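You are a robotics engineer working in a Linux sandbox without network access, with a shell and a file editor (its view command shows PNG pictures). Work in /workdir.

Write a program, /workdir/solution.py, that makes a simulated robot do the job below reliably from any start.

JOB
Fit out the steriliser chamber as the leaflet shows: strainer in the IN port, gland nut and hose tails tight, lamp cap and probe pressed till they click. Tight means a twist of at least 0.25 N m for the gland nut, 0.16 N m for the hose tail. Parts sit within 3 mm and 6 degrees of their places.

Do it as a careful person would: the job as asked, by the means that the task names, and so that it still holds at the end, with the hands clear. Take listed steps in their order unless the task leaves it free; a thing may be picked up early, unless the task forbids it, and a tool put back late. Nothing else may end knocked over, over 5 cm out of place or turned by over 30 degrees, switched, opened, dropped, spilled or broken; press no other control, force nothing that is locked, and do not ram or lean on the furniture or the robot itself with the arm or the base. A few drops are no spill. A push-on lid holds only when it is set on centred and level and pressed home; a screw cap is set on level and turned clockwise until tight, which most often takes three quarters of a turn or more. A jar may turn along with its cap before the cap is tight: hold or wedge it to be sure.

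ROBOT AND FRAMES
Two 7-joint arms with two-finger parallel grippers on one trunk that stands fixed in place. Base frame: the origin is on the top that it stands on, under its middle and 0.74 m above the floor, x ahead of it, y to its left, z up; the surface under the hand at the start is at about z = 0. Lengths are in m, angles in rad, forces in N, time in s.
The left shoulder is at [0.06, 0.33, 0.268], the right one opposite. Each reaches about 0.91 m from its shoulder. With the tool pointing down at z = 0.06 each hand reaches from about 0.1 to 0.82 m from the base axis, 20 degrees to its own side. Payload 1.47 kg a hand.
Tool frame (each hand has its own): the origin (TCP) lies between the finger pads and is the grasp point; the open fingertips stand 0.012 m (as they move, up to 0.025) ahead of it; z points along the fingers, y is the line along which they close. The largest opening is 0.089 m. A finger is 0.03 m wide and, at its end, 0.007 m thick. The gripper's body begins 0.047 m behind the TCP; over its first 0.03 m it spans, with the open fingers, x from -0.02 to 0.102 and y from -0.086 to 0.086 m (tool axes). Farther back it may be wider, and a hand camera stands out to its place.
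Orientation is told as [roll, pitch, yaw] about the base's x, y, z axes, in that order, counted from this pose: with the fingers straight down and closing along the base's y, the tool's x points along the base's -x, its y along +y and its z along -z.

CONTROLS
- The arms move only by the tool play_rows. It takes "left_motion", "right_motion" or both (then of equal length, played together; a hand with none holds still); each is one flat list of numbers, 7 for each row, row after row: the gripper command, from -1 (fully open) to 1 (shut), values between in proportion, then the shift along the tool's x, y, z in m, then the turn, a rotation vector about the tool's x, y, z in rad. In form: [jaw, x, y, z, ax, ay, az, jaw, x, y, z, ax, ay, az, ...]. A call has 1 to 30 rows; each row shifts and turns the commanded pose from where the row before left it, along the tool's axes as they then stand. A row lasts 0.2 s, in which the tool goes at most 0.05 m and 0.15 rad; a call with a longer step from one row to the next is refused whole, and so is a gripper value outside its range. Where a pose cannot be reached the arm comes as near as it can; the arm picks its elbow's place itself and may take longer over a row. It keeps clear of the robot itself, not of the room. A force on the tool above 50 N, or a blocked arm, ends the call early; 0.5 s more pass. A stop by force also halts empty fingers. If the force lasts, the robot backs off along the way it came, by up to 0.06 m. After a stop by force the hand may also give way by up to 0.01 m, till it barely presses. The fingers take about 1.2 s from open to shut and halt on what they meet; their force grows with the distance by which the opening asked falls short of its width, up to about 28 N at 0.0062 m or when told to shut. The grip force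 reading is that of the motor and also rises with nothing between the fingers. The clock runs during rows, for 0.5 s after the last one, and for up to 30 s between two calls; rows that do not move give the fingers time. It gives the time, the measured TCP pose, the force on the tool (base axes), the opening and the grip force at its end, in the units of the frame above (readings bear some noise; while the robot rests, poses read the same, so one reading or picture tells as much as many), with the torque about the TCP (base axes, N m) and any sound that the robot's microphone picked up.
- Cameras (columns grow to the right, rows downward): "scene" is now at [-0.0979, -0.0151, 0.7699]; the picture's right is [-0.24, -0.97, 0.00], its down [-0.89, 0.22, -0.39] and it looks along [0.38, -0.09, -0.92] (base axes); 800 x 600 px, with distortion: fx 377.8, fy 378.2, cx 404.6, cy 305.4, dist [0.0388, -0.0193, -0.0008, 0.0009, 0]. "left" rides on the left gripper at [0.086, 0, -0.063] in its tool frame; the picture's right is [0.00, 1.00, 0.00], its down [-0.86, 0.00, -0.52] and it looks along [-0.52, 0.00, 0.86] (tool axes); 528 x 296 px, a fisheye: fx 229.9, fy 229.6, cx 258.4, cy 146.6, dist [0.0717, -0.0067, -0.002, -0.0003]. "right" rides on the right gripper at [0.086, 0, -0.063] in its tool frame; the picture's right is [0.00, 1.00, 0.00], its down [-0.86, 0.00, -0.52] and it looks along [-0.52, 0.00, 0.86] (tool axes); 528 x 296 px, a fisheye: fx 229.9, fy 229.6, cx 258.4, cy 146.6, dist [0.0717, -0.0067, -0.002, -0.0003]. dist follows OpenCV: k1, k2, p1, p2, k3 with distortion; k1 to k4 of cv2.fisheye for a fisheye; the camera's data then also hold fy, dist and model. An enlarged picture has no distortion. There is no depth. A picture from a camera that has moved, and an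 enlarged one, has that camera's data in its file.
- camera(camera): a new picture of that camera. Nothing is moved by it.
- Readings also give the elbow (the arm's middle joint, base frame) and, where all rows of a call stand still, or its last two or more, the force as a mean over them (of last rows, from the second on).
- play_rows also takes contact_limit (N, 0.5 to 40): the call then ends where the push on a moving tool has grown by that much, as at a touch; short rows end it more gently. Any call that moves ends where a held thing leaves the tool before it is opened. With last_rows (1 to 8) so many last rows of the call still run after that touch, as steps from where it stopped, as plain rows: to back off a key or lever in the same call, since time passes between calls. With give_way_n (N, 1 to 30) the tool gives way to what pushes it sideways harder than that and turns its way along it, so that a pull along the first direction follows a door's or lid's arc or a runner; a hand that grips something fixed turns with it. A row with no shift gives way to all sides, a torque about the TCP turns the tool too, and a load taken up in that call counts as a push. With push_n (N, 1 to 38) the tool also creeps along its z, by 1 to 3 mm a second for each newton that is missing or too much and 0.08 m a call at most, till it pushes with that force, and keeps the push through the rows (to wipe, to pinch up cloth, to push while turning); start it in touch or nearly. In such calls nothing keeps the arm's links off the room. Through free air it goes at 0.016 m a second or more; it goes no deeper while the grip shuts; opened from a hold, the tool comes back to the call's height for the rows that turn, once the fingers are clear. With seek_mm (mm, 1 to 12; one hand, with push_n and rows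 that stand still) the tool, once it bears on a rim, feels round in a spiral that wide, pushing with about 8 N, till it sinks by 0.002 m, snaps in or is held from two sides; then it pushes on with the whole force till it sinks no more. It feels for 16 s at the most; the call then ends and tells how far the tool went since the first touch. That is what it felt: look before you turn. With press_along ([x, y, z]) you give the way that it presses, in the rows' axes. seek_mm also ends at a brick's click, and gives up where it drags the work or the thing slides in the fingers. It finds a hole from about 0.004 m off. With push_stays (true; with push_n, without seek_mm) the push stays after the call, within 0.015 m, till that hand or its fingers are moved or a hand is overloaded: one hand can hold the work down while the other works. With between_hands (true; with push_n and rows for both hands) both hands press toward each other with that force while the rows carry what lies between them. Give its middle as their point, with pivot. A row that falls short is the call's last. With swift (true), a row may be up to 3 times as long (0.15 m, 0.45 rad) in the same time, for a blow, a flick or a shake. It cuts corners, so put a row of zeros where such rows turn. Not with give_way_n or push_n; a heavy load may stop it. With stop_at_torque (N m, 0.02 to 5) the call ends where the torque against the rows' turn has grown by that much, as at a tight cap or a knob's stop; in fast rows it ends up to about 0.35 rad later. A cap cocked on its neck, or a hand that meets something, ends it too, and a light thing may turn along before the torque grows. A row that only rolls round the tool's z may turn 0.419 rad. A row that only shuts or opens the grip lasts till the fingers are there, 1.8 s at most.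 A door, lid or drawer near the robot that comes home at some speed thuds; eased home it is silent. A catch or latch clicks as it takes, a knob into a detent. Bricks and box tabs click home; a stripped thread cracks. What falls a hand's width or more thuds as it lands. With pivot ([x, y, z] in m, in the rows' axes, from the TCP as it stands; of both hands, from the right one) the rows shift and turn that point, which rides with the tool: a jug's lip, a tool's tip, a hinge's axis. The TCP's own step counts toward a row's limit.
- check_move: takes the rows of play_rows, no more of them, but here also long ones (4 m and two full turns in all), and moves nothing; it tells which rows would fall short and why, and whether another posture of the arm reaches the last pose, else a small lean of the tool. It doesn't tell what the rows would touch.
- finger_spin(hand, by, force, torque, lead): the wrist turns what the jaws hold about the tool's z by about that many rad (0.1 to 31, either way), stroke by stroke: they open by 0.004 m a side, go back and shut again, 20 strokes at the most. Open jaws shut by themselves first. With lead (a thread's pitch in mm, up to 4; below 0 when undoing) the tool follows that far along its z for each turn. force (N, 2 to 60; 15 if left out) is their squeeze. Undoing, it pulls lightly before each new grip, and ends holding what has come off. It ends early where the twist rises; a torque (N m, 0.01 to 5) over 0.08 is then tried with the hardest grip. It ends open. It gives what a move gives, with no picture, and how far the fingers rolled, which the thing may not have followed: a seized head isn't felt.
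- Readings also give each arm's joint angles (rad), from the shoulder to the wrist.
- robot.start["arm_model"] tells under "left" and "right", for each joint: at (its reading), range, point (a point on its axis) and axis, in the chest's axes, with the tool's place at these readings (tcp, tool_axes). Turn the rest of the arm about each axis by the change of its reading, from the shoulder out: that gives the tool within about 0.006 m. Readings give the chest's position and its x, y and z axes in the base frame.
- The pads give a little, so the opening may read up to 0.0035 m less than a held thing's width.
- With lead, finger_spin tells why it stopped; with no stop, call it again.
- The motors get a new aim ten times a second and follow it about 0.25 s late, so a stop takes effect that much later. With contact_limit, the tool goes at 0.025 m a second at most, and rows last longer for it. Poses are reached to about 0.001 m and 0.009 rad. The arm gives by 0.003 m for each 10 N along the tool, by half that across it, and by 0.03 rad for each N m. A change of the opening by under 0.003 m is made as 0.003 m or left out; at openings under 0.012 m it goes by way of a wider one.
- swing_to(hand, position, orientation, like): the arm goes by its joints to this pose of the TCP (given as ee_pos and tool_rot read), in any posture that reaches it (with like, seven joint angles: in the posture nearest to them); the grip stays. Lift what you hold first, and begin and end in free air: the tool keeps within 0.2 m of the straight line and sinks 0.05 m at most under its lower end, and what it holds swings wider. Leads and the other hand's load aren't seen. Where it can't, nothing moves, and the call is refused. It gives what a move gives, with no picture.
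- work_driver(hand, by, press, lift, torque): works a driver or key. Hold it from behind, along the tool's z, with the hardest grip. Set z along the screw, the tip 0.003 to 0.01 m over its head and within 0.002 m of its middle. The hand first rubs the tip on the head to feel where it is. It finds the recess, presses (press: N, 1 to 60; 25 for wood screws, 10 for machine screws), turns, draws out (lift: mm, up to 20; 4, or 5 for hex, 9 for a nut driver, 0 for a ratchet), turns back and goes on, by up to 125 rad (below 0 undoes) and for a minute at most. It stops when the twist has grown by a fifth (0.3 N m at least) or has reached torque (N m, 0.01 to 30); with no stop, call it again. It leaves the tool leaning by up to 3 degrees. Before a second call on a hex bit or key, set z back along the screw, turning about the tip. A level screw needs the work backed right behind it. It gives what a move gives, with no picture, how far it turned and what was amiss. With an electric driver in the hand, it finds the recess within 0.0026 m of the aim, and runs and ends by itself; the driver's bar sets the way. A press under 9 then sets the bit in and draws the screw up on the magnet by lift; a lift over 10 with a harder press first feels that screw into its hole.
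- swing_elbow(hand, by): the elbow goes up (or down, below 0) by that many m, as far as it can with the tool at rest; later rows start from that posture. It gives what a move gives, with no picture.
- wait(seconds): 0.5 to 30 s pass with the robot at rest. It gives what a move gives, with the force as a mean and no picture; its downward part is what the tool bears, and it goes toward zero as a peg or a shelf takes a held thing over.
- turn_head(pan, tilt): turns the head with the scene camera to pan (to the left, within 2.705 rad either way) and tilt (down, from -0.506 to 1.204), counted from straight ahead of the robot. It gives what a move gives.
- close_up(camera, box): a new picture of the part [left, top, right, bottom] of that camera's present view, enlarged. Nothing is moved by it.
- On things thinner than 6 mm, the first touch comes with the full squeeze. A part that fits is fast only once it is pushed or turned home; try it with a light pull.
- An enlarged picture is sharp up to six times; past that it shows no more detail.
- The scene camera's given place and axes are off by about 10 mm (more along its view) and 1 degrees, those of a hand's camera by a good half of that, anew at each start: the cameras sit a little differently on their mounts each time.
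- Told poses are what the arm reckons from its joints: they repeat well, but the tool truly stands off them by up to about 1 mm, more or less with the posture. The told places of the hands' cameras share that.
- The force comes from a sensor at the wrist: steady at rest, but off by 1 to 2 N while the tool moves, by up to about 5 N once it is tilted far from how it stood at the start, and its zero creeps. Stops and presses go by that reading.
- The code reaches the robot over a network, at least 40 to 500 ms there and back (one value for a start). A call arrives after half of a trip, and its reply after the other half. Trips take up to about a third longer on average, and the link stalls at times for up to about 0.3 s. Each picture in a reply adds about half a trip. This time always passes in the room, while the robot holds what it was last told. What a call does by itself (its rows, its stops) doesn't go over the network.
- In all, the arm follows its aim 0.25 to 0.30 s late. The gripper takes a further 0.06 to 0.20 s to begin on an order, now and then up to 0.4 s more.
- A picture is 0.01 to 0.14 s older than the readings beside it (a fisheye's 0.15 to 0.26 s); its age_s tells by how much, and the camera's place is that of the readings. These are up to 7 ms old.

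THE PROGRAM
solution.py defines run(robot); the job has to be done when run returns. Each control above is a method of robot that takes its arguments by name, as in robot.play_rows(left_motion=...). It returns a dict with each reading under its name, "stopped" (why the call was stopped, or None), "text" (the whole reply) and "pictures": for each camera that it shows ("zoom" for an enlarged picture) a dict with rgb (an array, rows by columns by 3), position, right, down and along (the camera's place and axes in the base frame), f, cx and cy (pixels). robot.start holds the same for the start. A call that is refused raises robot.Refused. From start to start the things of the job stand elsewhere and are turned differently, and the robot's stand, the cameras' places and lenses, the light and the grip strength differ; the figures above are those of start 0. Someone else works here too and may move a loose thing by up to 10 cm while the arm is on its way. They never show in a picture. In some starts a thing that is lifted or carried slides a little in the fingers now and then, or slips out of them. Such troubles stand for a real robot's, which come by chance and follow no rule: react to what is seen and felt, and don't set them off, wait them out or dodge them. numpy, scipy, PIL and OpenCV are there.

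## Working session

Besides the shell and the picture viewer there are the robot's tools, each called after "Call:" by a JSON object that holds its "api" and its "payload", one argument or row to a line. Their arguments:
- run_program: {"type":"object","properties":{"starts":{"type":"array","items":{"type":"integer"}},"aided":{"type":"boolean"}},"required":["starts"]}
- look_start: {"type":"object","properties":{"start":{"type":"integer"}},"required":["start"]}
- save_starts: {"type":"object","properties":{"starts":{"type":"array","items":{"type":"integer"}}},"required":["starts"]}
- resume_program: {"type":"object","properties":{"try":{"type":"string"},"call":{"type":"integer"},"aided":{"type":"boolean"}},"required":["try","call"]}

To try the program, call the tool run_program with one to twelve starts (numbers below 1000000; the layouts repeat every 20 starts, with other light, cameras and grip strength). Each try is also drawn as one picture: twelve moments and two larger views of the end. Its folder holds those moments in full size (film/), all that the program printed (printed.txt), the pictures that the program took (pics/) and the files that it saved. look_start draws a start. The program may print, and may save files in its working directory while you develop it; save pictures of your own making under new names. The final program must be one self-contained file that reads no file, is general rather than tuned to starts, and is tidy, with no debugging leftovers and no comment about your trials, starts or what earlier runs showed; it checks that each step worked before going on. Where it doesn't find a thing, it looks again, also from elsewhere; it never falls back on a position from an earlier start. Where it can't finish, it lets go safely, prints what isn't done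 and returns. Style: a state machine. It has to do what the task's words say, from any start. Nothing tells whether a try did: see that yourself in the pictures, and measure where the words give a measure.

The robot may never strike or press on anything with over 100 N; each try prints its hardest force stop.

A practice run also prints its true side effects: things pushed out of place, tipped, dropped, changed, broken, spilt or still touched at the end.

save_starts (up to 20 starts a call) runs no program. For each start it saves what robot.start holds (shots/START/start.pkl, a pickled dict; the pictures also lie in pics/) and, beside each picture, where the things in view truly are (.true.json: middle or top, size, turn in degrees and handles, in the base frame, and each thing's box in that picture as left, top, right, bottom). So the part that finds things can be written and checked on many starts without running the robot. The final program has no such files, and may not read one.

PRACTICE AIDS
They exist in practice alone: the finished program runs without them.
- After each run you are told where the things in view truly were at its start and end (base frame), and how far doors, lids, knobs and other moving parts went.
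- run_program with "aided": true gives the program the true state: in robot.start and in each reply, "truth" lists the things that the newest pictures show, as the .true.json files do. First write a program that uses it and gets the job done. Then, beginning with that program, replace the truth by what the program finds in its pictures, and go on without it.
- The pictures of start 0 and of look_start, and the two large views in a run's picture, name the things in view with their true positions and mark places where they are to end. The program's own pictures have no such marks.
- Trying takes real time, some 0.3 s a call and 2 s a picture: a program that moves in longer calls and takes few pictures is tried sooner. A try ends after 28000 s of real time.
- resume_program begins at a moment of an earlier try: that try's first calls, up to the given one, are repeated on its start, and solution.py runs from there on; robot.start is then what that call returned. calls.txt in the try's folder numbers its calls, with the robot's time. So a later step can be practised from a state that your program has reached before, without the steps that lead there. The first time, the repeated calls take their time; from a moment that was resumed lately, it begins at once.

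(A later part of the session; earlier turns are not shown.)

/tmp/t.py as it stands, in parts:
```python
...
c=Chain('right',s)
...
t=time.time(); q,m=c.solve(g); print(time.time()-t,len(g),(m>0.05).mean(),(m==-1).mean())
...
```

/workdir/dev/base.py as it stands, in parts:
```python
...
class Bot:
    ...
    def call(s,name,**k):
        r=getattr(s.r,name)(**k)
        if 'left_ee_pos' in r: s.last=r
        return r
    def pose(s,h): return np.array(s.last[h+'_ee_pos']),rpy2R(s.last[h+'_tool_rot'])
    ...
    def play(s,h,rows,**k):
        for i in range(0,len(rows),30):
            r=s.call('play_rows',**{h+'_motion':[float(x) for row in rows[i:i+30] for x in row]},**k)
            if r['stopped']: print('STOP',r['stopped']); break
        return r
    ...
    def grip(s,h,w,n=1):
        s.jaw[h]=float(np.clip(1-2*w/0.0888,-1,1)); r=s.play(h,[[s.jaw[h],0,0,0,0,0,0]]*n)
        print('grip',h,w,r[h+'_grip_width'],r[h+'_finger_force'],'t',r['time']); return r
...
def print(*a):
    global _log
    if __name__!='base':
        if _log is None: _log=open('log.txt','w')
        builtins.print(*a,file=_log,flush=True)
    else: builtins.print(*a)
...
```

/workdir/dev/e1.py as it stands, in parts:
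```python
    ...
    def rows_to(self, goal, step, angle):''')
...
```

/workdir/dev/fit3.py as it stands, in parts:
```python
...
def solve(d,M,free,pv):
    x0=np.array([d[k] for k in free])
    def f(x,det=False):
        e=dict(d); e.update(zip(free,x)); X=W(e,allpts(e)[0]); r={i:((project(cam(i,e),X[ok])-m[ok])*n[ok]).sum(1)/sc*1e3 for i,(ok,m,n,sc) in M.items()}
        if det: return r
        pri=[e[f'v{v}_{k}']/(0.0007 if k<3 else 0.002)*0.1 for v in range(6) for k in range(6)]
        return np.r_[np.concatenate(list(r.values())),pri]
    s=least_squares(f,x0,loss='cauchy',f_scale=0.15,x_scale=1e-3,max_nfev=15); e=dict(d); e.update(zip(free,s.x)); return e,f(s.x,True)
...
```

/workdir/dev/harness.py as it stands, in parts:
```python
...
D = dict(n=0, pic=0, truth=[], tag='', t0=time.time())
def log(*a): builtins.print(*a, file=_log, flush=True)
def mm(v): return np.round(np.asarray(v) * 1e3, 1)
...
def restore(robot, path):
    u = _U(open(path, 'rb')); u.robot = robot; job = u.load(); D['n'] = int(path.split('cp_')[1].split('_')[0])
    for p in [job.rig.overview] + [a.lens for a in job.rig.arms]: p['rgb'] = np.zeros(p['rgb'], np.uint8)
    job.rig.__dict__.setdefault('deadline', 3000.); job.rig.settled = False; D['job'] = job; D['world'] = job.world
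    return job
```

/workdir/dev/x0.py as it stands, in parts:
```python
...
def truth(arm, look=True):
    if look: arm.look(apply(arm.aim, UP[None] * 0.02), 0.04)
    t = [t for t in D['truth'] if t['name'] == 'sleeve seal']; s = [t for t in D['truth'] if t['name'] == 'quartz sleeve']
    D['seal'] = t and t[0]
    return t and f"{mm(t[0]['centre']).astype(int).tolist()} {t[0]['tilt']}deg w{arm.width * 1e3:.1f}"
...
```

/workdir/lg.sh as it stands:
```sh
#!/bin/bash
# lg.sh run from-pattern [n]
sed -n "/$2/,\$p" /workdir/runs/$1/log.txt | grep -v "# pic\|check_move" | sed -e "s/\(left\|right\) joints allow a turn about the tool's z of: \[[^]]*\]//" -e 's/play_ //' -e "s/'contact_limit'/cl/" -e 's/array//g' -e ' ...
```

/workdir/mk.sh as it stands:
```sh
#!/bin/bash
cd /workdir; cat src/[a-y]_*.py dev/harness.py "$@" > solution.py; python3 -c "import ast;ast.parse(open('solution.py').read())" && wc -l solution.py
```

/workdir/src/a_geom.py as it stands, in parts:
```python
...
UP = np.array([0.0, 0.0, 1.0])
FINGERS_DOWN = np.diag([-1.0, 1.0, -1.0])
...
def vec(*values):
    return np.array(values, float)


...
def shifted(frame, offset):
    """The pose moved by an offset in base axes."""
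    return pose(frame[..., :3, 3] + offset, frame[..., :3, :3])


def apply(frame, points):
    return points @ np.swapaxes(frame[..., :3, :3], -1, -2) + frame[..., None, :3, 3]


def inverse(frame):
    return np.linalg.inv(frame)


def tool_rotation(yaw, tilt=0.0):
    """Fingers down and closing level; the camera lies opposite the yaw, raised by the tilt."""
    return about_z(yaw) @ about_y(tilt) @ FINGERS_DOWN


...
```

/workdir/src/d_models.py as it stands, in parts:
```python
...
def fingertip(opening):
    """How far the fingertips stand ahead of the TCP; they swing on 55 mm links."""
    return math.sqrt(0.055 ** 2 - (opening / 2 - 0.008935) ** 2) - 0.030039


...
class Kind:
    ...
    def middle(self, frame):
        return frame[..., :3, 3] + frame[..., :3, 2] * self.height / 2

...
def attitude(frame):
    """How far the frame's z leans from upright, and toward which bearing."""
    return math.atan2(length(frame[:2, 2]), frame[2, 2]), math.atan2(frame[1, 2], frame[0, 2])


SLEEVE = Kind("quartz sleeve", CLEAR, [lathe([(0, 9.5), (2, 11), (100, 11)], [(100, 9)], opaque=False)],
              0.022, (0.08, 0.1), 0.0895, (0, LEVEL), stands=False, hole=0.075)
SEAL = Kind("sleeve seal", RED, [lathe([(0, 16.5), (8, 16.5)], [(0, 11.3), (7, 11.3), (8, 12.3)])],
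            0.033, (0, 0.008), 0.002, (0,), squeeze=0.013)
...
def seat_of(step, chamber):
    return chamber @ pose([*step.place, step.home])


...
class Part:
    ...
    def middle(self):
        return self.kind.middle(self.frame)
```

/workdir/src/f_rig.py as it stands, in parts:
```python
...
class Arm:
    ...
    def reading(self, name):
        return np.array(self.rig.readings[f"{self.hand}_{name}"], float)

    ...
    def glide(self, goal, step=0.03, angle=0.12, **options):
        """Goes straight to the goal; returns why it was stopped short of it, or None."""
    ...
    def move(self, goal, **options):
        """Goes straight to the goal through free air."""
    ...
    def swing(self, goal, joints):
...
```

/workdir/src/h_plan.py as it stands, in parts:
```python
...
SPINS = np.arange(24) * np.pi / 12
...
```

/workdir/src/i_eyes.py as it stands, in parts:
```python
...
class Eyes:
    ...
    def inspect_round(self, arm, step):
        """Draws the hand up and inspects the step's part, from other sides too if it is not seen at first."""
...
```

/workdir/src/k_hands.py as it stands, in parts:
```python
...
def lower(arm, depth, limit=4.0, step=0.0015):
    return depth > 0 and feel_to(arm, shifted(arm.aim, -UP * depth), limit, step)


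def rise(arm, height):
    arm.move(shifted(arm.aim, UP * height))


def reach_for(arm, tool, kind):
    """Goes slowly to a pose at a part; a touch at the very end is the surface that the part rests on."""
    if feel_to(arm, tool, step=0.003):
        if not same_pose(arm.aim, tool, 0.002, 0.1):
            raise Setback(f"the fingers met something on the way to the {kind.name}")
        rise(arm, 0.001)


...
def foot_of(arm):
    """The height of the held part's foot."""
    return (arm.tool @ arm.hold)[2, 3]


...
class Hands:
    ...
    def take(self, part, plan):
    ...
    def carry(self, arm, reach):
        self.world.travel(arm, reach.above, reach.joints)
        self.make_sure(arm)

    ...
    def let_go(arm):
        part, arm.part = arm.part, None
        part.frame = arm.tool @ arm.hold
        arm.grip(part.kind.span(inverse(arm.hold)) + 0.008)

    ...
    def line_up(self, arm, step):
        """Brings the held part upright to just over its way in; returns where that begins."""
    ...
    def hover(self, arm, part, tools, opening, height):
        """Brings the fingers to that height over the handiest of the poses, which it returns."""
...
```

```bash
cd /workdir && ./lg.sh 032_start14 "STATE screw nut call 261" 32 330; sed -n 1,110p src/e_vision.py
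```

```text
STATE screw nut call 261 time 552.9 real 1859 cpu 234 MB 400
 # 262 555.7 l (8,[-0.0,0.3,0.3],[0.0,-0.0,0.8]) {'stop_at_torque': 0.12} p [320.7,-69.8,128.7] [-0.002,-0.003,-2.892] F [0.7,-0.2,1.1] T [0.03,0.1,0.02] w 0.05 22.4 
 # 263 556.8 l (1,[0.0,0.0,0.0],[0.0,0.0,0.0]) p [320.7,-69.8,128.6] [-0.002,-0.003,-2.892] F [0.4,-0.2,1.0] T [0.04,0.07,0.0] w 0.058 0.0 
 # 264 561.2 l (9,[-0.1,-0.2,-0.5],[-0.0,0.0,-2.85]) p [320.3,-68.8,129.5] [0.0,0.0,-0.304] F [0.3,-0.2,0.6] T [0.04,0.05,-0.01] w 0.058 0.0 left hand out of reach,approached as far as the arm can: row 9 (row 9: the arm would meet the robot's body; short by 0.0 m and 0.262 rad) | 
 # 265 562.1 l (1,[-0.2,-0.8,0.3],[0.0,0.0,-0.26]) p [320.2,-68.9,129.6] [0.0,0.0,-0.304] F [0.2,0.0,0.7] T [0.01,0.03,-0.01] w 0.058 0.1 left hand out of reach,approached as far as the arm can: row 1 (row 1: the arm would meet the robot's body; short by 0.001 m and 0.262 rad) | 
PRINT SCREW: the left hand fell short
STATE recover nut call 265 time 562.1 real 1888 cpu 234 MB 400
 # 266 563.2 l (1,[0.0,0.0,0.0],[0.0,0.0,0.0]) p [320.2,-68.9,129.5] [0.0,0.0,-0.304] F [0.3,0.1,0.7] T [0.0,0.05,0.0] w 0.066 0.0 
 # 267 567.2 l (13,[0.0,0.0,-60.0],[0.0,0.0,0.0]) {cl: 10} p [319.8,-70.0,188.8] [0.0,0.0,-0.304] F [0.1,0.0,0.5] T [0.0,0.02,0.0] w 0.066 0.0 
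STATE check nut call 267 time 567.2 real 1900 cpu 234 MB 400
PRINT CHECK: no free way for the left arm
STATE recover nut call 267 time 567.2 real 1900 cpu 235 MB 400
 # 268 568.8 l (1,[0.0,0.0,0.0],[0.0,0.0,0.0]) p [319.9,-69.9,188.7] [0.002,0.0,-0.304] F [0.2,-0.1,0.7] T [0.02,0.04,-0.01] w 0.074 0.0 
 # 269 570.5 l (13,[0.0,0.0,-60.0],[0.0,0.0,0.0]) {cl: 10} p [320.0,-69.8,208.1] [0.0,0.0,-0.304] F [0.2,-0.2,0.7] T [0.04,0.04,0.0] w 0.074 0.1 left hand out of reach,approached as far as the arm can: row 5 (row 5: the arm would meet the robot's body; short by 0.004 m and 0.0 rad) | 
STATE check nut call 269 time 570.5 real 1908 cpu 235 MB 400
 # 270 572.2 swing l p [335.5,-8.0,130.7] [-0.26,0.348,-0.56] F [0.8,0.1,1.1] T [-0.01,0.02,0.02] w 0.0852 0.2 stops so far: 1,the hardest at 50 N | stopped (left hand): the force on the tool passed its limit at 50 N (the readings are from after the stop); the commanded pose is now the measured one
PRINT CHECK: the left arm's swing fell short: stopped (left hand): the force on the tool passed its limit at 50 N (the readings are from after the stop); the commanded pose is now the measured one
STATE recover nut call 270 time 572.2 real 1914 cpu 235 MB 400
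 # 271 573.1 l (1,[0.0,0.0,0.0],[0.0,0.0,0.0]) p [335.1,-9.0,130.2] [-0.241,0.354,-0.555] F [0.6,0.5,2.0] T [-0.04,0.03,0.01] w 0.0888 0.3 | stops so far: 1,the hardest at 50 N
 # 272 576.5 l (13,[20.5,-14.5,-54.5],[0.0,0.0,0.0]) {cl: 10} p [335.0,-10.5,190.3] [-0.239,0.354,-0.553] F [0.4,-0.2,0.4] T [0.02,0.03,0.01] w 0.0888 0.0 | stops so far: 1,the hardest at 50 N
STATE check nut call 272 time 576.5 real 1925 cpu 235 MB 400
 # 273 579.1 swing l p [434.9,350.3,186.4] [-0.525,-0.337,-1.171] F [0.3,-0.2,0.7] T [0.05,0.0,-0.01] w 0.0888 0.0 stops so far: 1,the hardest at 50 N
 # 274 581.7 swing l p [239.1,642.5,318.4] [0.004,0.0,-2.093] F [0.5,-0.2,0.6] T [0.03,0.08,0.0] w 0.0888 0.1 stops so far: 1,the hardest at 50 N
 # 275 585.1 swing r p [311.6,-66.7,266.5] [0.002,0.197,-0.399] F [0.2,0.0,0.0] T [0.0,0.03,-0.01] w 0.0248 0.1 stops so far: 1,the hardest at 50 N
INSPECT gland nut 0.61 0.92 (([0.2,0.1,5.5]),([ 0.,-139.])) true ([0.32,-0.07,0.114],np.float64(6.0),0)
STATE screw nut call 277 time 586.3 real 1953 cpu 235 MB 400
 # 278 588.5 r (1,[0.0,0.0,0.0],[0.0,0.0,0.0]) p [311.9,-67.0,266.5] [0.002,0.197,-0.402] F [0.2,0.3,-0.2] T [-0.02,0.02,0.0] w 0.058 0.1 | stops so far: 1,the hardest at 50 N
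 # 280 590.1 r (3,[-20.4,0.6,85.0],[-0.01,-0.2,0.12]) p [320.1,-69.8,179.5] [0.005,0.0,-0.517] F [0.0,0.1,0.3] T [0.01,0.0,0.01] w 0.058 0.0 | stops so far: 1,the hardest at 50 N
 # 281 591.0 r (1,[0.0,-0.0,10.0],[0.0,0.0,0.0]) p [319.5,-70.5,168.8] [0.004,0.002,-0.518] F [0.0,0.1,0.1] T [-0.01,0.01,0.01] w 0.058 0.0 | stops so far: 1,the hardest at 50 N
 # 282 594.5 r (14,[0.0,-0.1,40.0],[0.0,0.0,0.0]) {cl: 4.0} p [320.0,-70.0,128.4] [0.004,0.002,-0.518] F [-0.2,0.1,0.2] T [-0.02,-0.03,0.0] w 0.058 0.0 | stops so far: 1,the hardest at 50 N
 # 283 595.9 r (3,[-0.1,0.6,0.0],[0.0,0.0,-1.0]) p [320.3,-69.3,128.2] [0.004,0.002,0.482] F [0.0,0.2,0.3] T [-0.03,0.0,0.0] w 0.058 0.0 | stops so far: 1,the hardest at 50 N
 # 284 597.4 r (1,[0.0,0.0,0.0],[0.0,0.0,0.0]) p [320.6,-69.6,128.3] [0.002,0.002,0.478] F [1.1,-2.1,0.7] T [-0.06,-0.01,-0.01] w 0.0488 19.5 | stops so far: 1,the hardest at 50 N


# ---------------------------------------------------------------- pictures

def told_pose(picture):
    axes = np.array([picture["right"], picture["down"], picture["along"]], float).T
    return pose(picture["position"], turn(rotvec_of(axes)))


@dataclass
class Calibration:
    """How a camera sits on its mount, and the tones in which it shows white."""
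    correction: np.ndarray = field(default_factory=lambda: np.eye(4))
    white: np.ndarray = field(default_factory=lambda: np.zeros(3))


class View:
    """A picture with its lens and its camera's corrected pose."""

    def __init__(self, picture, told, calibration):
        self.rgb = picture["rgb"]
        self.told, self.calibration = told, calibration
        self.frame = told @ calibration.correction
        self.focal = vec(picture["f"], picture.get("fy", picture["f"]))
        self.centre = vec(picture["cx"], picture["cy"])
        self.model, self.dist = picture.get("model"), picture.get("dist")
        self.size = vec(*self.rgb.shape[1::-1])
        self.blockers = []
        self.filtered = {}

    @property
    def eye(self):
        return self.frame[:3, 3]

    def behind(self, solids):
        """The same view with more things that may hide others."""
        view = copy.copy(self)
        view.blockers = [*self.blockers, *solids]
        return view

    def lens(self, points):
        """Pixels of points given in the camera's frame."""
        flat = points[..., :2] / np.maximum(points[..., 2:], 1e-3)
        if self.model == "fisheye":
            angle = np.arctan2(length(points[..., :2]), points[..., 2])
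            flat = unit(points[..., :2]) * (angle * np.polyval([*self.dist[::-1], 1], angle ** 2))[..., None]
        elif self.model == "radial":
            k1, k2, p1, p2, k3 = self.dist
            x, y = flat[..., 0], flat[..., 1]
            square = np.minimum(x * x + y * y, 2.5)
            scale = np.polyval([k3, k2, k1, 1], square)
            flat = np.stack([x * scale + 2 * p1 * x * y + p2 * (square + 2 * x * x),
                             y * scale + 2 * p2 * x * y + p1 * (square + 2 * y * y)], -1)
        return flat * self.focal + self.centre

    def project(self, points):
        return self.lens((points - self.eye) @ self.frame[:3, :3])

    def shows(self, pixels, border=2):
        return ((pixels > border) & (pixels < self.size - 1 - border)).all(-1)

    def visible(self, points):
        shown = self.shows(self.project(points))
        shown[shown] = ~hidden(points[shown], self.eye, self.blockers)
        return shown

    def covered(self, solids):
        """1 at the pixels that one of the solids covers, else 0."""
        mask = np.zeros(self.rgb.shape[:2], np.uint8)
        for solid in solids:
            points = (solid.skin(max(solid.half.max() / 5, 0.004)) - self.eye) @ self.frame[:3, :3]
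            if solid.opaque and (points[:, 2] > 0.01).any():
                pixels = np.clip(self.lens(points[points[:, 2] > 0.01]), -2e4, 2e4).astype(np.int32)
                cv2.fillConvexPoly(mask, cv2.convexHull(pixels), 1)
        return mask

    def tensor(self):
        """Edge strength, and edge direction as a doubled angle, at each pixel; the noise level is 1."""
        if "tensor" not in self.filtered:
            image = cv2.GaussianBlur(np.log(self.rgb.astype(np.float32) + 60), (0, 0), 1.0)
            across, down = cv2.Sobel(image, -1, 1, 0), cv2.Sobel(image, -1, 0, 1)
            xx, yy, xy = (across * across).sum(2), (down * down).sum(2), (across * down).sum(2)
            noise = 4 * np.median(xx + yy) + 0.002
            self.filtered["tensor"] = np.dstack([xx + yy, xx - yy, 2 * xy]) / np.float32(noise)
        return self.filtered["tensor"]

    def directions(self, blur):
        """The direction of clear edges, blurred by about so many pixels."""
        blur = 1.3 ** round(math.log(max(blur, 0.5), 1.3))
        if blur not in self.filtered:
            tensor = self.tensor()
            self.filtered[blur] = cv2.GaussianBlur(tensor[..., 1:] / (tensor[..., :1] + 1), (0, 0), blur)
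        return self.filtered[blur]

    def tones(self):
        """Red against blue, green against both, and brightness, at each pixel."""
        if "tones" not in self.filtered:
            red, green, blue = cv2.split(np.log(cv2.blur(self.rgb, (3, 3)).astype(np.float32) + 12))
            self.filtered["tones"] = np.dstack([red - blue, green - (red + blue) / 2, (red + green + blue) / 3])
        return self.filtered["tones"]

    def likeness(self, colour):
        """How well each pixel lies within the colour's ranges of tones, from 0 to 1."""
        if colour not in self.filtered:
            low, high = np.transpose(colour) + self.calibration.white
            outside = np.maximum(np.maximum(low - self.tones(), self.tones() - high), 0) / vec(0.045, 0.03, 0.25)
            self.filtered[colour] = np.exp(-(outside ** 2).sum(2)).astype(np.float32)
        return self.filtered[colour]

    def at(self, image, points):
```

```bash
cd /workdir && cat > dev/x1.py <<'EOF'
def rel(arm):
    truth(arm); t = D['seal']
    return f"{(t['centre'][2] - arm.tool[2, 3]) * 1e3:.1f}/{t['tilt']}/{arm.reading('finger_force')}" if t else 'gone'
def run(robot):
    job = restore(robot, '/workdir/runs/032_start8/cp_102_insert.pkl')
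    arm, step, part, hands, eyes, plan = job.arm, job.step, job.part, job.hands, job.eyes, job.plan
    arm.glide(plan.take.tool, step=0.006, contact_limit=3); hands.let_go(arm)
    tool = shifted(plan.take.tool, UP * -0.0008)
    for gap in (0.0316, 0.032, 0.0324, 0.0312, 0.0305, 0.0316, 0.032, 0.0324, 0.0312, 0.0295):
        arm.grip(0.045); truth(arm); c = D['seal']['centre']
        tool[:2, 3] = c[:2]
        arm.move(shifted(tool, UP * 0.012)); arm.move(tool, step=0.006)
        arm.grip(0.036); arm.grip(gap)
        out = [f"{gap} w{arm.width}", rel(arm)]
        arm.move(shifted(tool, UP * 0.02), step=0.012); out.append(rel(arm))
        arm.rig.call('wait', seconds=4); out.append(rel(arm))
        up = arm.aim
        arm.move(shifted(up, vec(0, 0.08, 0))); arm.move(up); out.append(rel(arm))
        j = arm.joints; far = shifted(up, vec(0, 0.1, 0.1))
        arm.swing(far, arm.chain.solve(far, j)[0]); arm.swing(up, j); out.append(rel(arm))
        print(' '.join(out))
        arm.move(tool, step=0.006)
EOF
./mk.sh dev/x0.py dev/x1.py; grep -a -B3 -A2 "passed its limit" runs/032_start13/log.txt | cut -c1-330; sed -n 95,202p src/g_world.py
```

```text
2584 solution.py
  # 536 1121.9 play_ l (1, [-0.4, -0.7, 2.5], [0.0, 0.0, 0.0])  p [313.2, -71.7, 109.0] [0.007, 0.005, -3.138] F [-2.7, 4.6, 22.5] T [-0.02, 0.16, -0.01] w 0.0 23.1 left joints allow a turn about the tool's z of: [4.189, -2.094]
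  # 537 1122.9 play_ l (1, [-0.5, -0.7, 2.5], [0.0, 0.0, 0.0])  p [313.1, -71.7, 108.8] [0.009, 0.005, -3.138] F [-2.7, 6.1, 26.9] T [0.05, 0.2, 0.0] w 0.0 22.7 left joints allow a turn about the tool's z of: [4.189, -2.094]
HEARD 'snap' 2
  # 538 1124.2 play_ l (1, [-0.5, -1.0, 2.5], [0.0, 0.0, 0.0])  p [313.0, -69.7, 103.5] [0.003, 0.002, -3.138] F [-1.6, 2.7, 3.2] T [-0.1, 0.0, -0.01] w 0.0 22.4 left joints allow a turn about the tool's z of: [4.189, -2.094] | heard: snap | stops so far: 1, the hardest at 50 N | stopped in row 1 (left hand): the force on the to
  # 539 1125.7 play_ l (3, [-0.8, 0.5, -30.0], [0.0, -0.0, 0.0])  p [312.0, -70.5, 133.0] [0.005, 0.004, -3.138] F [-0.5, 0.8, 0.0] T [-0.12, -0.05, -0.01] w 0.0 22.5 left joints allow a turn about the tool's z of: [4.014, -2.094] | stops so far: 1, the hardest at 50 N
PRESSED True probe clicked in 0.3 1

    def clearance(self, arm, tools, joints, opening, solids, load=None):
        """The room left round the fingertips, round the rest of the hand and round the links."""
        corners = arm.chain.forward(joints)[1][:, [1, 2, 3, 4, 6]]
        others = [s for s in solids if length(s.frame[:2, 3] - arm.chain.shoulder[:2]) > 0.09]
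        links = self.leeway(arm, corners, tools)
        for i, radius in enumerate(LINK_RADII):
            points = np.linspace(corners[:, i], corners[:, i + 1], 8, axis=1)
            gaps = [solid.distance(points).min(1) for solid in others] + [points[..., 2].min(1)]
            links = np.minimum(links, np.min(gaps, 0) - radius)
        return *self.room_for_hand(tools, opening, solids, load), links

    def route(self, arm, begin, end, opening, solids, load=None, barred=()):
        """The quickest chain of (pose, posture) from begin to end that keeps well clear of the solids, or None."""

        def room(postures):
            tools = arm.chain.forward(postures)[0]
            return np.min(self.clearance(arm, tools, postures, opening, solids, load), 0)

        def free(first, last):
            postures = np.linspace(first, last, int(np.abs(last - first).max() / 0.05) + 3)
            gaps = room(postures)
            places = arm.chain.forward(postures)[0][:, :3, 3]
            from_ends = length(places[:, None] - places[[0, -1]])
            return (gaps >= np.minimum((gaps[[0, -1]] - 0.002 + 0.15 * from_ends).min(1), 0.018)).all()

        stops = [begin, end, *self.waypoints(arm, begin, end)]
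        postures = np.array([posture for _, posture in stops])
        times = np.abs(postures[:, None] - postures).max(2) + 1.2
        times[2:][room(postures[2:]) < 0.015] = np.inf
        for leg in barred:
            times[np.ix_(*[np.abs(postures - posture).max(1) < 0.2 for posture in leg])] = np.inf
        tested = set()
        while True:
            total, before = dijkstra(times, indices=0, return_predecessors=True)
            if np.isinf(total[1]):
                return None
            path = [1]
            while path[0]:
                path.insert(0, before[path[0]])
            for leg in zip(path[:-1], path[1:]):
                if leg not in tested and not free(*postures[list(leg)]):
                    times[leg] = np.inf
                    break
                tested.add(leg)
            else:
                return [stops[i] for i in path[1:]]

    @staticmethod
    def waypoints(arm, begin, end):
        """Poses above both ends of a journey, and postures with the hand drawn in."""
        stops = []
        for frame, posture in (begin, end):
            frames = shifted(frame, np.outer([0.04, 0.1, 0.18, 0.28], UP))
            solutions, margins = arm.chain.solve(frames, posture)
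            stops += [stop for *stop, margin in zip(frames, solutions, margins) if margin > 0.02]
        for share in (0, 0.5, 1):
            between = begin[1] + share * (end[1] - begin[1])
            for lean, elbow, wrist in ((-0.45, 2.3, 1.3), (-0.1, 1.7, 1.54)):
                posture = vec(between[0], lean, 0, elbow, 0, wrist, between[6])
                stops.append((arm.chain.forward(posture)[0][0], posture))
        return stops

    def travel(self, arm, goal, joints):
        """Takes the arm to the goal by a free route, and by another where the robot refuses that."""
        other, barred = self.rig.other(arm), []
        solids = self.things(arm.part) + self.arm_solids(other, other.joints)
        load = arm.part and load_cloud(arm.part.kind, arm.hold)
        while len(barred) < 3:
            stops = self.route(arm, (arm.aim, arm.joints), (goal, joints), max(arm.opening, arm.width), solids, load, barred)
            if not stops:
                break
            try:
                for frame, posture in stops:
                    self.go(arm, frame, posture)
                return
            except Unreachable:
                barred.append((arm.joints, posture))
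        raise Unreachable(f"no free way for the {arm.hand} arm")

    def go(self, arm, frame, posture):
        if np.abs(posture - arm.joints).max() < 0.7 and length((frame - arm.aim)[:2, 3]) < 0.015 and arm.can_glide(frame):
            arm.move(frame)
            return
        for leg in self.legs(arm, arm.joints, posture)[:-1]:
            arm.swing(arm.chain.forward(leg)[0][0], leg)
        arm.swing(frame, posture)

    def legs(self, arm, first, last):
        """Cuts a swing that would bow far from the straight line, so that it runs as foreseen."""
        places = arm.chain.forward(np.linspace(first, last, 21))[0][:, :3, 3]
        bow = length(places - np.linspace(places[0], places[-1], 21)).max()
        if bow < 0.15 and places[:, 2].min() > places[[0, -1], 2].min() - 0.035:
            return [last]
        return self.legs(arm, first, (first + last) / 2) + self.legs(arm, (first + last) / 2, last)

    @staticmethod
    def parking(arm):
        """Out to the arm's own side, with its camera on the table round its foot."""
        bearing = arm.chain.side * 1.05
        frame = pose(arm.chain.shoulder + [0.36 * math.cos(bearing), 0.36 * math.sin(bearing), 0.05],
                     tool_rotation(bearing + np.pi))
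        return frame, arm.chain.solve(frame)[0][0]

    def park(self, arm):
        frame, joints = self.parking(arm)
        if not same_pose(arm.aim, frame, 0.01, 0.1):
            self.travel(arm, frame, joints)
```

Call:
{"api": "resume_program", "payload": {
  "try": "032_start8",
  "call": 102,
  "aided": true
}}

```text
start 8: the program crashed; ended at 228 s after 21 calls; force stops 0; side effects: uv seal is still touched; picture: runs/039_start8/film.png
truly, at the start (base frame, m): quartz sleeve middle [0.36, 0.262, 0.056], turned -83.0 degrees; sleeve seal middle [0.169, -0.3, 0.004], turned 54.0 degrees; purple lamp middle [0.367, 0.208, 0.065], turned -83.0 degrees; inlet strainer middle [0.221, -0.093, 0.016], turned 134.0 degrees; gland nut middle [0.117, -0.209, 0.011], turned -179.0 degrees; lamp cap middle [0.379, -0.461, 0.016], turned 150.0 degrees; hose tail middle [0.434, -0.31, 0.016], turned -58.0 degrees; hose tail middle [0.344, -0.573, 0.016], turned 80.0 degrees; temperature probe middle [0.239, 0.08, 0.01], turned 111.0 degrees; lamp block middle [0.369, 0.188, 0.014], turned -83.0 degrees; leaflet middle [0.618, -0.114, 0.133], turned -89.0 degrees
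truly, at the end (base frame, m): quartz sleeve middle [0.37, -0.12, 0.068], turned -173.0 degrees; sleeve seal middle [0.321, -0.36, 0.023], turned 15.0 degrees; purple lamp middle [0.367, 0.208, 0.065], turned -83.0 degrees; inlet strainer middle [0.221, -0.093, 0.016], turned 134.0 degrees; gland nut middle [0.117, -0.209, 0.011], turned -179.0 degrees; lamp cap middle [0.379, -0.461, 0.016], turned 150.0 degrees; hose tail middle [0.434, -0.31, 0.016], turned -58.0 degrees; hose tail middle [0.344, -0.573, 0.016], turned 80.0 degrees; temperature probe middle [0.239, 0.08, 0.01], turned 111.0 degrees; parts box middle [0.63, -0.58, 0.058], turned -96.0 degrees; leaflet middle [0.618, -0.114, 0.133], turned -89.0 degrees
Traceback (most recent call last):
  File "solution.py", line 900, in swing
    stopped = self.rig.call("swing_to", hand=self.hand, position=goal[:3, 3].tolist(),
              ~~~~~~~~~~~~~^^^^^^^^^^^^^^^^^^^^^^^^^^^^^^^^^^^^^^^^^^^^^^^^^^^^^^^^^^^
  File "solution.py", line 2427, in call
    try: r = _call(self, control, **k)
             ~~~~~^^^^^^^^^^^^^^^^^^^^
  File "solution.py", line 759, in call
    reply = getattr(self.robot, control)(**arguments)
Refused: like must be a list of 7 entries

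During handling of the above exception, another exception occurred:

Traceback (most recent call last):
  File "solution.py", line 2582, in run
    arm.swing(far, arm.chain.solve(far, j)[0]); arm.swing(up, j); out.append(rel(arm))
    ~~~~~~~~~^^^^^^^^^^^^^^^^^^^^^^^^^^^^^^^^^
  File "solution.py", line 903, in swing
    raise Unreachable(f"the {self.hand} arm cannot swing there: {refusal}")
<run_path>.Unreachable: the right arm cannot swing there: like must be a list of 7 entries
```

```bash
cd /workdir; sed -n 1,95p src/g_world.py; cat src/b_kin.py; grep -a -c "robot's body" runs/03[12]*/log.txt | grep -v ":0"
```

```text
# ---------------------------------------------------------------- the table and the ways across it

LINK_RADII = (0.07, 0.07, 0.06, 0.05)
# Points of the hand, each with the distance that the robot keeps between it and the axis of the arm's foot.
HAND_POINTS = np.array([[0, 0, 0, 0.112], [0, 0, -0.1, 0.125], [0, 0, -0.2, 0.165], [0.092, 0, -0.08, 0.095],
                        [0, 0.06, -0.05, 0.095], [0, -0.06, -0.05, 0.095]])


@functools.cache
def hand_cloud(millimetres):
    """Points on the fingertips, and on the rest of the hand."""
    opening = millimetres / 1000
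    tips = np.vstack([solid.skin(0.005) for solid in finger_solids(opening)])
    rest = np.vstack([solid.skin(0.014) for solid in hand_solids(opening) + CAMERA_SOLIDS])
    return tips[tips[:, 2] > -0.01], rest


def load_cloud(kind, hold):
    return apply(hold, np.vstack([solid.skin(0.008) for solid in kind.solids]))


def nearest(points, solids):
    """For each set of points, the least distance to any of the solids, told up to 0.03 m."""
    middles = points.mean(1)
    reach = length(points - middles[:, None]).max(1) + 0.03
    gaps = np.full(len(points), 0.03)
    for solid in solids:
        near = solid.distance(middles) < reach
        if near.any():
            gaps[near] = np.minimum(gaps[near], solid.distance(points[near]).min(1))
    return gaps


class World:
    """Where things are, as far as they have been seen."""

    def __init__(self, rig):
        self.rig = rig
        self.chamber = self.leaflet = self.block = None
        self.scenery = []
        self.foreign = np.zeros((0, 3))     # places where there is no bare mat
        self.dropped = {}                   # where a kind of part was missed, until it is fitted
        self.parts = [Part(step.kind) for step in STEPS]
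        self.stand = MAST + [s for arm in rig.arms for s in placed(ARM_FOOT, pose(arm.chain.shoulder * [1, 1, 0]))]

    def things(self, without=None):
        """All that stands on the table, but for one part."""
        solids = self.stand + self.scenery
        for shape, frame in [(CHAMBER, self.chamber), (LEAFLET, self.leaflet), (BLOCK, self.block),
                             *((part.kind.solids, part.frame) for part in self.parts if part is not without)]:
            if frame is not None:
                solids += placed(shape, frame)
        return solids

    def upright_things(self):
        """The fixed things that a loose part cannot lie on."""
        fitted = [solid for part in self.parts if part.fitted for solid in placed(part.kind.solids, part.frame)]
        return self.stand + self.scenery + placed(LEAFLET, self.leaflet) + placed(CHAMBER[1:], self.chamber) + fitted

    def floor(self, spot):
        """The height of the surface at a spot: that of the chamber's plate, of the block or of the table."""
        for solid, frame in ((CHAMBER[0], self.chamber), (BLOCK[0], self.block)):
            if frame is not None and solid.at(frame).distance(vec(*spot[:2], solid.half[2])) < 0:
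                return 2 * solid.half[2]
        return 0.0

    @staticmethod
    def arm_solids(arm, joints):
        tools, points, _ = arm.chain.forward(joints)
        corners = points[0, [1, 2, 3, 4, 6]]
        links = [rod(a - unit(b - a) * 0.04, b + unit(b - a) * 0.04, radius)
                 for a, b, radius in zip(corners[:-1], corners[1:], LINK_RADII)]
        return links + placed([box((-60, 112), (-90, 90), (-160, 25))], tools[0])

    def leeway(self, arm, corners, tools):
        """How much farther the arm stays from the other's shoulder and from its own foot than the robot demands."""
        corners = np.concatenate([corners[:, 2:], tools[:, None, :3, 3]], 1)
        points = np.linspace(corners[:, :-1], corners[:, 1:], 6, axis=1).reshape(len(tools), -1, 1, 3)
        shoulder = self.rig.other(arm).chain.shoulder
        across = length(points - np.linspace(shoulder, shoulder * [0.3, 0.8, 1] + UP * 0.18, 4)).min((1, 2)) - 0.205
        hand = apply(tools, HAND_POINTS[:, :3])
        demanded = HAND_POINTS[:, 3] - 0.014 * np.clip((0.053 - hand[..., 2]) / 0.025, 0, 1)
        foot = (length(hand[..., :2] - arm.chain.shoulder[:2]) - demanded).min(1)
        return np.minimum(np.minimum(across, foot), 0.03)

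    @staticmethod
    def room_for_hand(tools, opening, solids, load=None):
        """The room left round the fingertips, and round the rest of the hand."""
        tips, rest = hand_cloud(round(1000 * opening))
        tips, rest = apply(tools, tips if load is None else np.vstack([tips, load])), apply(tools, rest)
        return np.array([np.where(tips[..., 2].min(1) > 0.0003, nearest(tips, solids), -1),
                         np.minimum(nearest(rest, solids), rest[..., 2].min(1))])



# ---------------------------------------------------------------- arm model

class Chain:
    """Forward and inverse kinematics of one arm, for many poses at once."""

    def __init__(self, hand, start):
        model = start["arm_model"][hand]
        chest = pose(start["chest position"], np.array(start["chest axes"]).T)
        self.side = SIDE[hand]
        self.at = np.array(model["at"])
        self.low, self.high = np.array(model["range"]).T
        self.points = apply(chest, np.array(model["point"]))
        self.axes = unit(np.array(model["axis"]) @ chest[:3, :3].T)
        self.tool = chest @ pose(model["tcp"], turn(rotvec_of(np.array(model["tool_axes"]).T)))
        self.shoulder = self.points[0]

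    def forward(self, q):
        """Tool poses, joint points and joint axes for rows of joint angles."""
        q = np.atleast_2d(q)
        frame = np.tile(np.eye(4), (len(q), 1, 1))
        points, axes = np.empty((2, len(q), 7, 3))
        for j, (point, axis) in enumerate(zip(self.points, self.axes)):
            points[:, j] = frame[:, :3, :3] @ point + frame[:, :3, 3]
            axes[:, j] = frame[:, :3, :3] @ axis
            rotation = turn(np.outer(q[:, j] - self.at[j], axis))
            frame = frame @ pose(point - rotation @ point, rotation)
        return frame @ self.tool, points, axes

    def natural(self, goals):
        """A rough posture with the elbow up, to start the search from."""
        wrist = goals[:, :3, 3] - 0.2 * goals[:, :3, 2] - self.shoulder
        q = np.tile(vec(0, -0.4, 0, 2.1, 0, 1.2, 0), (len(goals), 1))
        q[:, 0] = -self.side * np.arctan2(wrist[:, 1], wrist[:, 0])
        reached, _, axes = self.forward(q)
        error = rotvec_of(goals[:, :3, :3] @ np.swapaxes(reached[:, :3, :3], 1, 2))
        q[:, 6] = (error * axes[:, 6]).sum(1)
        return q

    def solve(self, goals, seed=None):
        """Joint angles for the poses, and how far they stay from the limits (below 0: no solution)."""
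        goals = goals.reshape(-1, 4, 4)
        free = seed is None
        q = self.natural(goals) if free else np.array(np.broadcast_to(seed, (len(goals), 7)))
        weight = vec(1, 1, 0.0 if free else 1, 1, 1, 1, 1)
        for _ in range(30 if free else 12):
            reached, points, axes = self.forward(q)
            error = np.hstack([goals[:, :3, 3] - reached[:, :3, 3],
                               0.3 * rotvec_of(goals[:, :3, :3] @ np.swapaxes(reached[:, :3, :3], 1, 2))])
            jac = np.concatenate([np.cross(axes, reached[:, None, :3, 3] - points), 0.3 * axes], 2) * weight[:, None]
            gram = np.swapaxes(jac, 1, 2) @ jac + 1e-4 * np.eye(6)
            step = (jac @ np.linalg.solve(gram, error[..., None]))[..., 0]
            q += step * np.minimum(1, 0.4 / (np.abs(step).max(1, keepdims=True) + 1e-9))
            if free:
                q[:, 6] = wrap(q[:, 6])
        margin = np.minimum(q - self.low, self.high - q).min(1)
        return q, np.where(length(error) < 0.001, margin, -1.0)
runs/032_start14/log.txt:3
```

```bash
cd /workdir && sed -i 's/arm.chain.solve(far, j)\[0\])/arm.chain.solve(far, j)[0][0])/' dev/x1.py && ./mk.sh dev/x0.py dev/x1.py && grep -a "^ *26[0-9]\|^ *27[0-2]" runs/032_start14/calls.txt | cut -c1-200
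```

```text
2584 solution.py
260 548.8 s play_rows
261 552.9 s play_rows
262 555.7 s play_rows
263 556.8 s play_rows
264 561.2 s play_rows
265 562.1 s play_rows
266 563.2 s play_rows
267 567.2 s play_rows
268 568.8 s play_rows
269 570.5 s play_rows
270 572.2 s swing_to
271 573.1 s play_rows
272 576.5 s play_rows
```

Call:
{"api": "resume_program", "payload": {
  "try": "032_start8",
  "call": 102,
  "aided": true
}}

```text
start 8: the program ran to its end; ended at 482 s after 232 calls; force stops 0; side effects: uv seal is still touched; picture: runs/040_start8/film.png
truly, at the start (base frame, m): quartz sleeve middle [0.36, 0.262, 0.056], turned -83.0 degrees; sleeve seal middle [0.169, -0.3, 0.004], turned 54.0 degrees; purple lamp middle [0.367, 0.208, 0.065], turned -83.0 degrees; inlet strainer middle [0.221, -0.093, 0.016], turned 134.0 degrees; gland nut middle [0.117, -0.209, 0.011], turned -179.0 degrees; lamp cap middle [0.379, -0.461, 0.016], turned 150.0 degrees; hose tail middle [0.434, -0.31, 0.016], turned -58.0 degrees; hose tail middle [0.344, -0.573, 0.016], turned 80.0 degrees; temperature probe middle [0.239, 0.08, 0.01], turned 111.0 degrees; lamp block middle [0.369, 0.188, 0.014], turned -83.0 degrees; leaflet middle [0.618, -0.114, 0.133], turned -89.0 degrees
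truly, at the end (base frame, m): quartz sleeve middle [0.37, -0.12, 0.068], turned -173.0 degrees; sleeve seal middle [0.32, -0.36, 0.004], turned 14.0 degrees; purple lamp middle [0.367, 0.208, 0.065], turned -83.0 degrees; inlet strainer middle [0.221, -0.093, 0.016], turned 134.0 degrees; gland nut middle [0.117, -0.209, 0.011], turned -179.0 degrees; lamp cap middle [0.379, -0.461, 0.016], turned 150.0 degrees; hose tail middle [0.434, -0.31, 0.016], turned -58.0 degrees; hose tail middle [0.344, -0.573, 0.016], turned 80.0 degrees; temperature probe middle [0.239, 0.08, 0.01], turned 111.0 degrees; parts box middle [0.63, -0.58, 0.058], turned -96.0 degrees; leaflet middle [0.618, -0.114, 0.133], turned -89.0 degrees
0.0316 w0.0317 -21.6/0/1.2 -21.2/0/0.6 -21.2/0/1.1 -21.0/0/1.0 -41.8/0/0.1
0.032 w0.0326 -21.7/0/1.0 -41.6/0/0.2 -41.6/0/0.0 -41.3/0/0.0 -41.6/0/0.1
0.0324 w0.0326 -22.0/0/1.2 -22.3/0/1.1 -22.3/0/1.0 -22.2/0/1.4 -24.9/1/1.6
0.0312 w0.0317 -21.8/0/1.3 -41.5/0/0.0 -41.5/0/0.1 -41.8/0/0.2 -41.8/0/0.1
0.0305 w0.0314 -21.3/0/1.3 -41.0/0/0.1 -41.1/0/0.1 -41.0/0/0.2 -41.7/0/0.0
0.0316 w0.0317 -21.9/0/0.4 -24.8/0/1.0 -24.9/0/1.8 -24.3/0/0.6 -41.8/0/0.0
0.032 w0.0326 -21.6/0/0.8 -21.6/0/0.8 -21.6/0/0.9 -21.3/0/0.6 -21.6/0/1.4
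0.0324 w0.0326 -21.3/0/0.6 -21.4/0/0.2 -21.4/0/0.2 -21.7/0/0.6 -21.5/0/0.4
0.0312 w0.0317 -21.6/0/1.3 -41.4/0/0.1 -41.5/0/0.0 -42.1/0/0.1 -41.2/0/0.0
0.0295 w0.0282 -21.7/0/1.6 -21.4/0/1.1 -21.4/0/1.0 -21.6/0/1.1 -21.9/0/1.4
```

```bash
cd /workdir && cat > dev/x1.py <<'EOF'
def ease_on(self, arm, step, part, extra=0.0025):
    lean, bearing = attitude(part.frame)
    high_side, rim = -vec(math.cos(bearing), math.sin(bearing), 0), apply(arm.chamber, UP[None] * step.entry)[0]
    yaws = bearing + np.add.outer([0, np.pi], [0, -0.3, 0.3]).ravel() if lean > 0.1 else SPINS
    top = part.middle[2] + 0.0165 * math.sin(lean) + 0.004 * math.cos(lean) - rim[2]
    tools = pose(rim + UP * fingertip(0), [tool_rotation(yaw) for yaw in yaws])
    over_rim = self.hover(arm, part, tools, 0.0, max(top, 0) + 0.003)
    if part.middle[2] > rim[2] - 0.005:
        drag = 0.0278 * (1 - math.cos(lean)) + 0.008 * math.sin(lean) - 0.0007 + extra
        arm.move(shifted(arm.aim, -0.002 * high_side))
        lower(arm, 0.006, 2, 0.001)
        log('TOUCHED', mm(arm.tool[2, 3] - fingertip(0)), 'expected', mm(top + rim[2]), 'drag', mm(drag))
        arm.play(arm.rows_to(shifted(arm.aim, drag * high_side), 0.0007, 1), push_n=3)
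        arm.aim = arm.tool
        D['wiped'] = f"tip{(arm.tool[2, 3] - fingertip(0)) * 1e3:.1f} " + str(truth(arm))
        rise(arm, 0.008)
def push_down(self, arm, step, part):
    opening = SLEEVE.width + 0.003
    rim = apply(arm.chamber, UP[None] * step.entry)[0]
    arm.grip(opening)
    arm.move(pose(rim + UP * (0.012 + fingertip(opening)), arm.aim[:3, :3]))
    lower(arm, arm.aim[2, 3] - fingertip(opening) - step.home - SEAL.height + 0.001, 5, 0.001)
    rise(arm, 0.02)
def relift(job):
    arm, step, part, hands = job.arm, job.step, job.part, job.hands
    seat = seat_of(step, arm.chamber)
    tool = pose(seat[:3, 3] + UP * (0.002 + fingertip(0.03)), arm.aim[:3, :3])
    arm.grip(0.041); reach_for(arm, tool, SEAL)
    arm.grip(0.028)
    for _ in range(4): arm.glide(shifted(tool, UP * 0.028), step=0.004)
    arm.rig.call('wait', seconds=1); a = truth(arm)
    s = [t for t in D['truth'] if t['name'] == 'quartz sleeve']
    log('   relift', a, s)
    if not s or s[0]['centre'][2] > 0.07 or D['seal']['centre'][2] < 0.13: print('relift', a, s); return False
    arm.grip(0.020)
    arm.part, arm.hold = part, inverse(tool) @ pose(seat[:3, 3], tool[:3, :3] @ FINGERS_DOWN)
    return arm.holding
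def run(robot):
    job = restore(robot, '/workdir/runs/032_start8/cp_102_insert.pkl')
    arm, step, part, hands, eyes = job.arm, job.step, job.part, job.hands, job.eyes
    rng = np.random.default_rng(2)
    hands.carry(arm, job.plan.put)
    for trial in range(10):
        mouth = hands.line_up(arm, step)
        off = vec(*rng.normal(0, 0.0005, 2), 0)
        arm.move(shifted(arm.aim, off))
        lower(arm, foot_of(arm) - mouth[2] + 0.0005, 2.5, 0.0007)
        hands.let_go(arm)
        out = []
        for k in range(4):
            part.frame = eyes.inspect_round(arm, step); out.append(truth(arm, False))
            if part.frame is None: print(trial, out); return
            if part.frame[2, 3] < step.home + 0.0025 and attitude(part.frame)[0] < 0.1: break
            if k < 3:
                if attitude(part.frame)[0] > 0.3: ease_on(hands, arm, step, part); out.append('(' + D['wiped'] + ')')
                else: push_down(hands, arm, step, part); out.append('push')
        print(trial, ' '.join(out))
        if D['seal']['centre'][2] > 0.1105 or not relift(job): return
EOF
./mk.sh dev/x0.py dev/x1.py
```

```text
2620 solution.py
```

Call:
{"api": "resume_program", "payload": {
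  "try": "032_start8",
  "call": 102,
  "aided": true
}}

```text
start 8: the program crashed; ended at 216 s after 12 calls; force stops 0; side effects: none; picture: runs/041_start8/film.png
truly, at the start (base frame, m): quartz sleeve middle [0.36, 0.262, 0.056], turned -83.0 degrees; sleeve seal middle [0.169, -0.3, 0.004], turned 54.0 degrees; purple lamp middle [0.367, 0.208, 0.065], turned -83.0 degrees; inlet strainer middle [0.221, -0.093, 0.016], turned 134.0 degrees; gland nut middle [0.117, -0.209, 0.011], turned -179.0 degrees; lamp cap middle [0.379, -0.461, 0.016], turned 150.0 degrees; hose tail middle [0.434, -0.31, 0.016], turned -58.0 degrees; hose tail middle [0.344, -0.573, 0.016], turned 80.0 degrees; temperature probe middle [0.239, 0.08, 0.01], turned 111.0 degrees; lamp block middle [0.369, 0.188, 0.014], turned -83.0 degrees; leaflet middle [0.618, -0.114, 0.133], turned -89.0 degrees
truly, at the end (base frame, m): quartz sleeve middle [0.37, -0.12, 0.068], turned -173.0 degrees; sleeve seal middle [0.37, -0.122, 0.117], turned 33.0 degrees; purple lamp middle [0.367, 0.208, 0.065], turned -83.0 degrees; inlet strainer middle [0.221, -0.093, 0.016], turned 134.0 degrees; gland nut middle [0.117, -0.209, 0.011], turned -179.0 degrees; lamp cap middle [0.379, -0.461, 0.016], turned 150.0 degrees; hose tail middle [0.434, -0.31, 0.016], turned -58.0 degrees; hose tail middle [0.344, -0.573, 0.016], turned 80.0 degrees; temperature probe middle [0.239, 0.08, 0.01], turned 111.0 degrees; leaflet middle [0.618, -0.114, 0.133], turned -89.0 degrees; lamp block middle [0.369, 0.188, 0.014], turned -83.0 degrees
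Traceback (most recent call last):
  File "solution.py", line 2617, in run
    if attitude(part.frame)[0] > 0.3: ease_on(hands, arm, step, part); out.append('(' + D['wiped'] + ')')
                                      ~~~~~~~^^^^^^^^^^^^^^^^^^^^^^^^
  File "solution.py", line 2569, in ease_on
    over_rim = self.hover(arm, part, tools, 0.0, max(top, 0) + 0.003)
  File "solution.py", line 2131, in hover
    raise Unreachable(f"the {arm.hand} hand cannot get at the {part.kind.name}")
<run_path>.Unreachable: the right hand cannot get at the sleeve seal
```

```bash
cd /workdir && sed -i 's/tools = pose(rim + UP \* fingertip(0), /tools = pose(rim + UP * (fingertip(0) + 0.001), /; s/max(top, 0) + 0.003)/max(top, 0) + 0.002)/' dev/x1.py && ./mk.sh dev/x0.py dev/x1.py && grep -n "tools = pose(rim" dev/x1.py
```

```text
2620 solution.py
6:    tools = pose(rim + UP * (fingertip(0) + 0.001), [tool_rotation(yaw) for yaw in yaws])
```

Call:
{"api": "resume_program", "payload": {
  "try": "032_start8",
  "call": 102,
  "aided": true
}}

```text
start 8: the program ran to its end; ended at 263 s after 46 calls; force stops 0; side effects: none; picture: runs/042_start8/film.png
truly, at the start (base frame, m): quartz sleeve middle [0.36, 0.262, 0.056], turned -83.0 degrees; sleeve seal middle [0.169, -0.3, 0.004], turned 54.0 degrees; purple lamp middle [0.367, 0.208, 0.065], turned -83.0 degrees; inlet strainer middle [0.221, -0.093, 0.016], turned 134.0 degrees; gland nut middle [0.117, -0.209, 0.011], turned -179.0 degrees; lamp cap middle [0.379, -0.461, 0.016], turned 150.0 degrees; hose tail middle [0.434, -0.31, 0.016], turned -58.0 degrees; hose tail middle [0.344, -0.573, 0.016], turned 80.0 degrees; temperature probe middle [0.239, 0.08, 0.01], turned 111.0 degrees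; lamp block middle [0.369, 0.188, 0.014], turned -83.0 degrees; leaflet middle [0.618, -0.114, 0.133], turned -89.0 degrees
truly, at the end (base frame, m): quartz sleeve middle [0.37, -0.12, 0.068], turned -179.0 degrees; sleeve seal middle [0.369, -0.124, 0.118], turned 12.0 degrees; purple lamp middle [0.367, 0.208, 0.065], turned -83.0 degrees; inlet strainer middle [0.221, -0.093, 0.016], turned 134.0 degrees; gland nut middle [0.117, -0.209, 0.011], turned -179.0 degrees; lamp cap middle [0.379, -0.461, 0.016], turned 150.0 degrees; hose tail middle [0.434, -0.31, 0.016], turned -58.0 degrees; hose tail middle [0.344, -0.573, 0.016], turned 80.0 degrees; temperature probe middle [0.239, 0.08, 0.01], turned 111.0 degrees; leaflet middle [0.618, -0.114, 0.133], turned -89.0 degrees; lamp block middle [0.369, 0.188, 0.014], turned -83.0 degrees
0 [369, -122, 117] 29deg w41.3 (tip125.8 [369, -119, 124] 9deg w0.0) [369, -120, 118] 19deg w0.0 (tip118.1 [371, -121, 109] 0deg w0.0) [370, -120, 109] 0deg w0.0
relift [369, -124, 118] 35deg w28.2 [{'name': 'quartz sleeve', 'centre': [0.37, -0.12, 0.068], 'size': [0.022, 0.022, 0.1], 'yaw': -179.0, 'tilt': 0, 'foot_top_z': [0.018, 0.118]}]
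```

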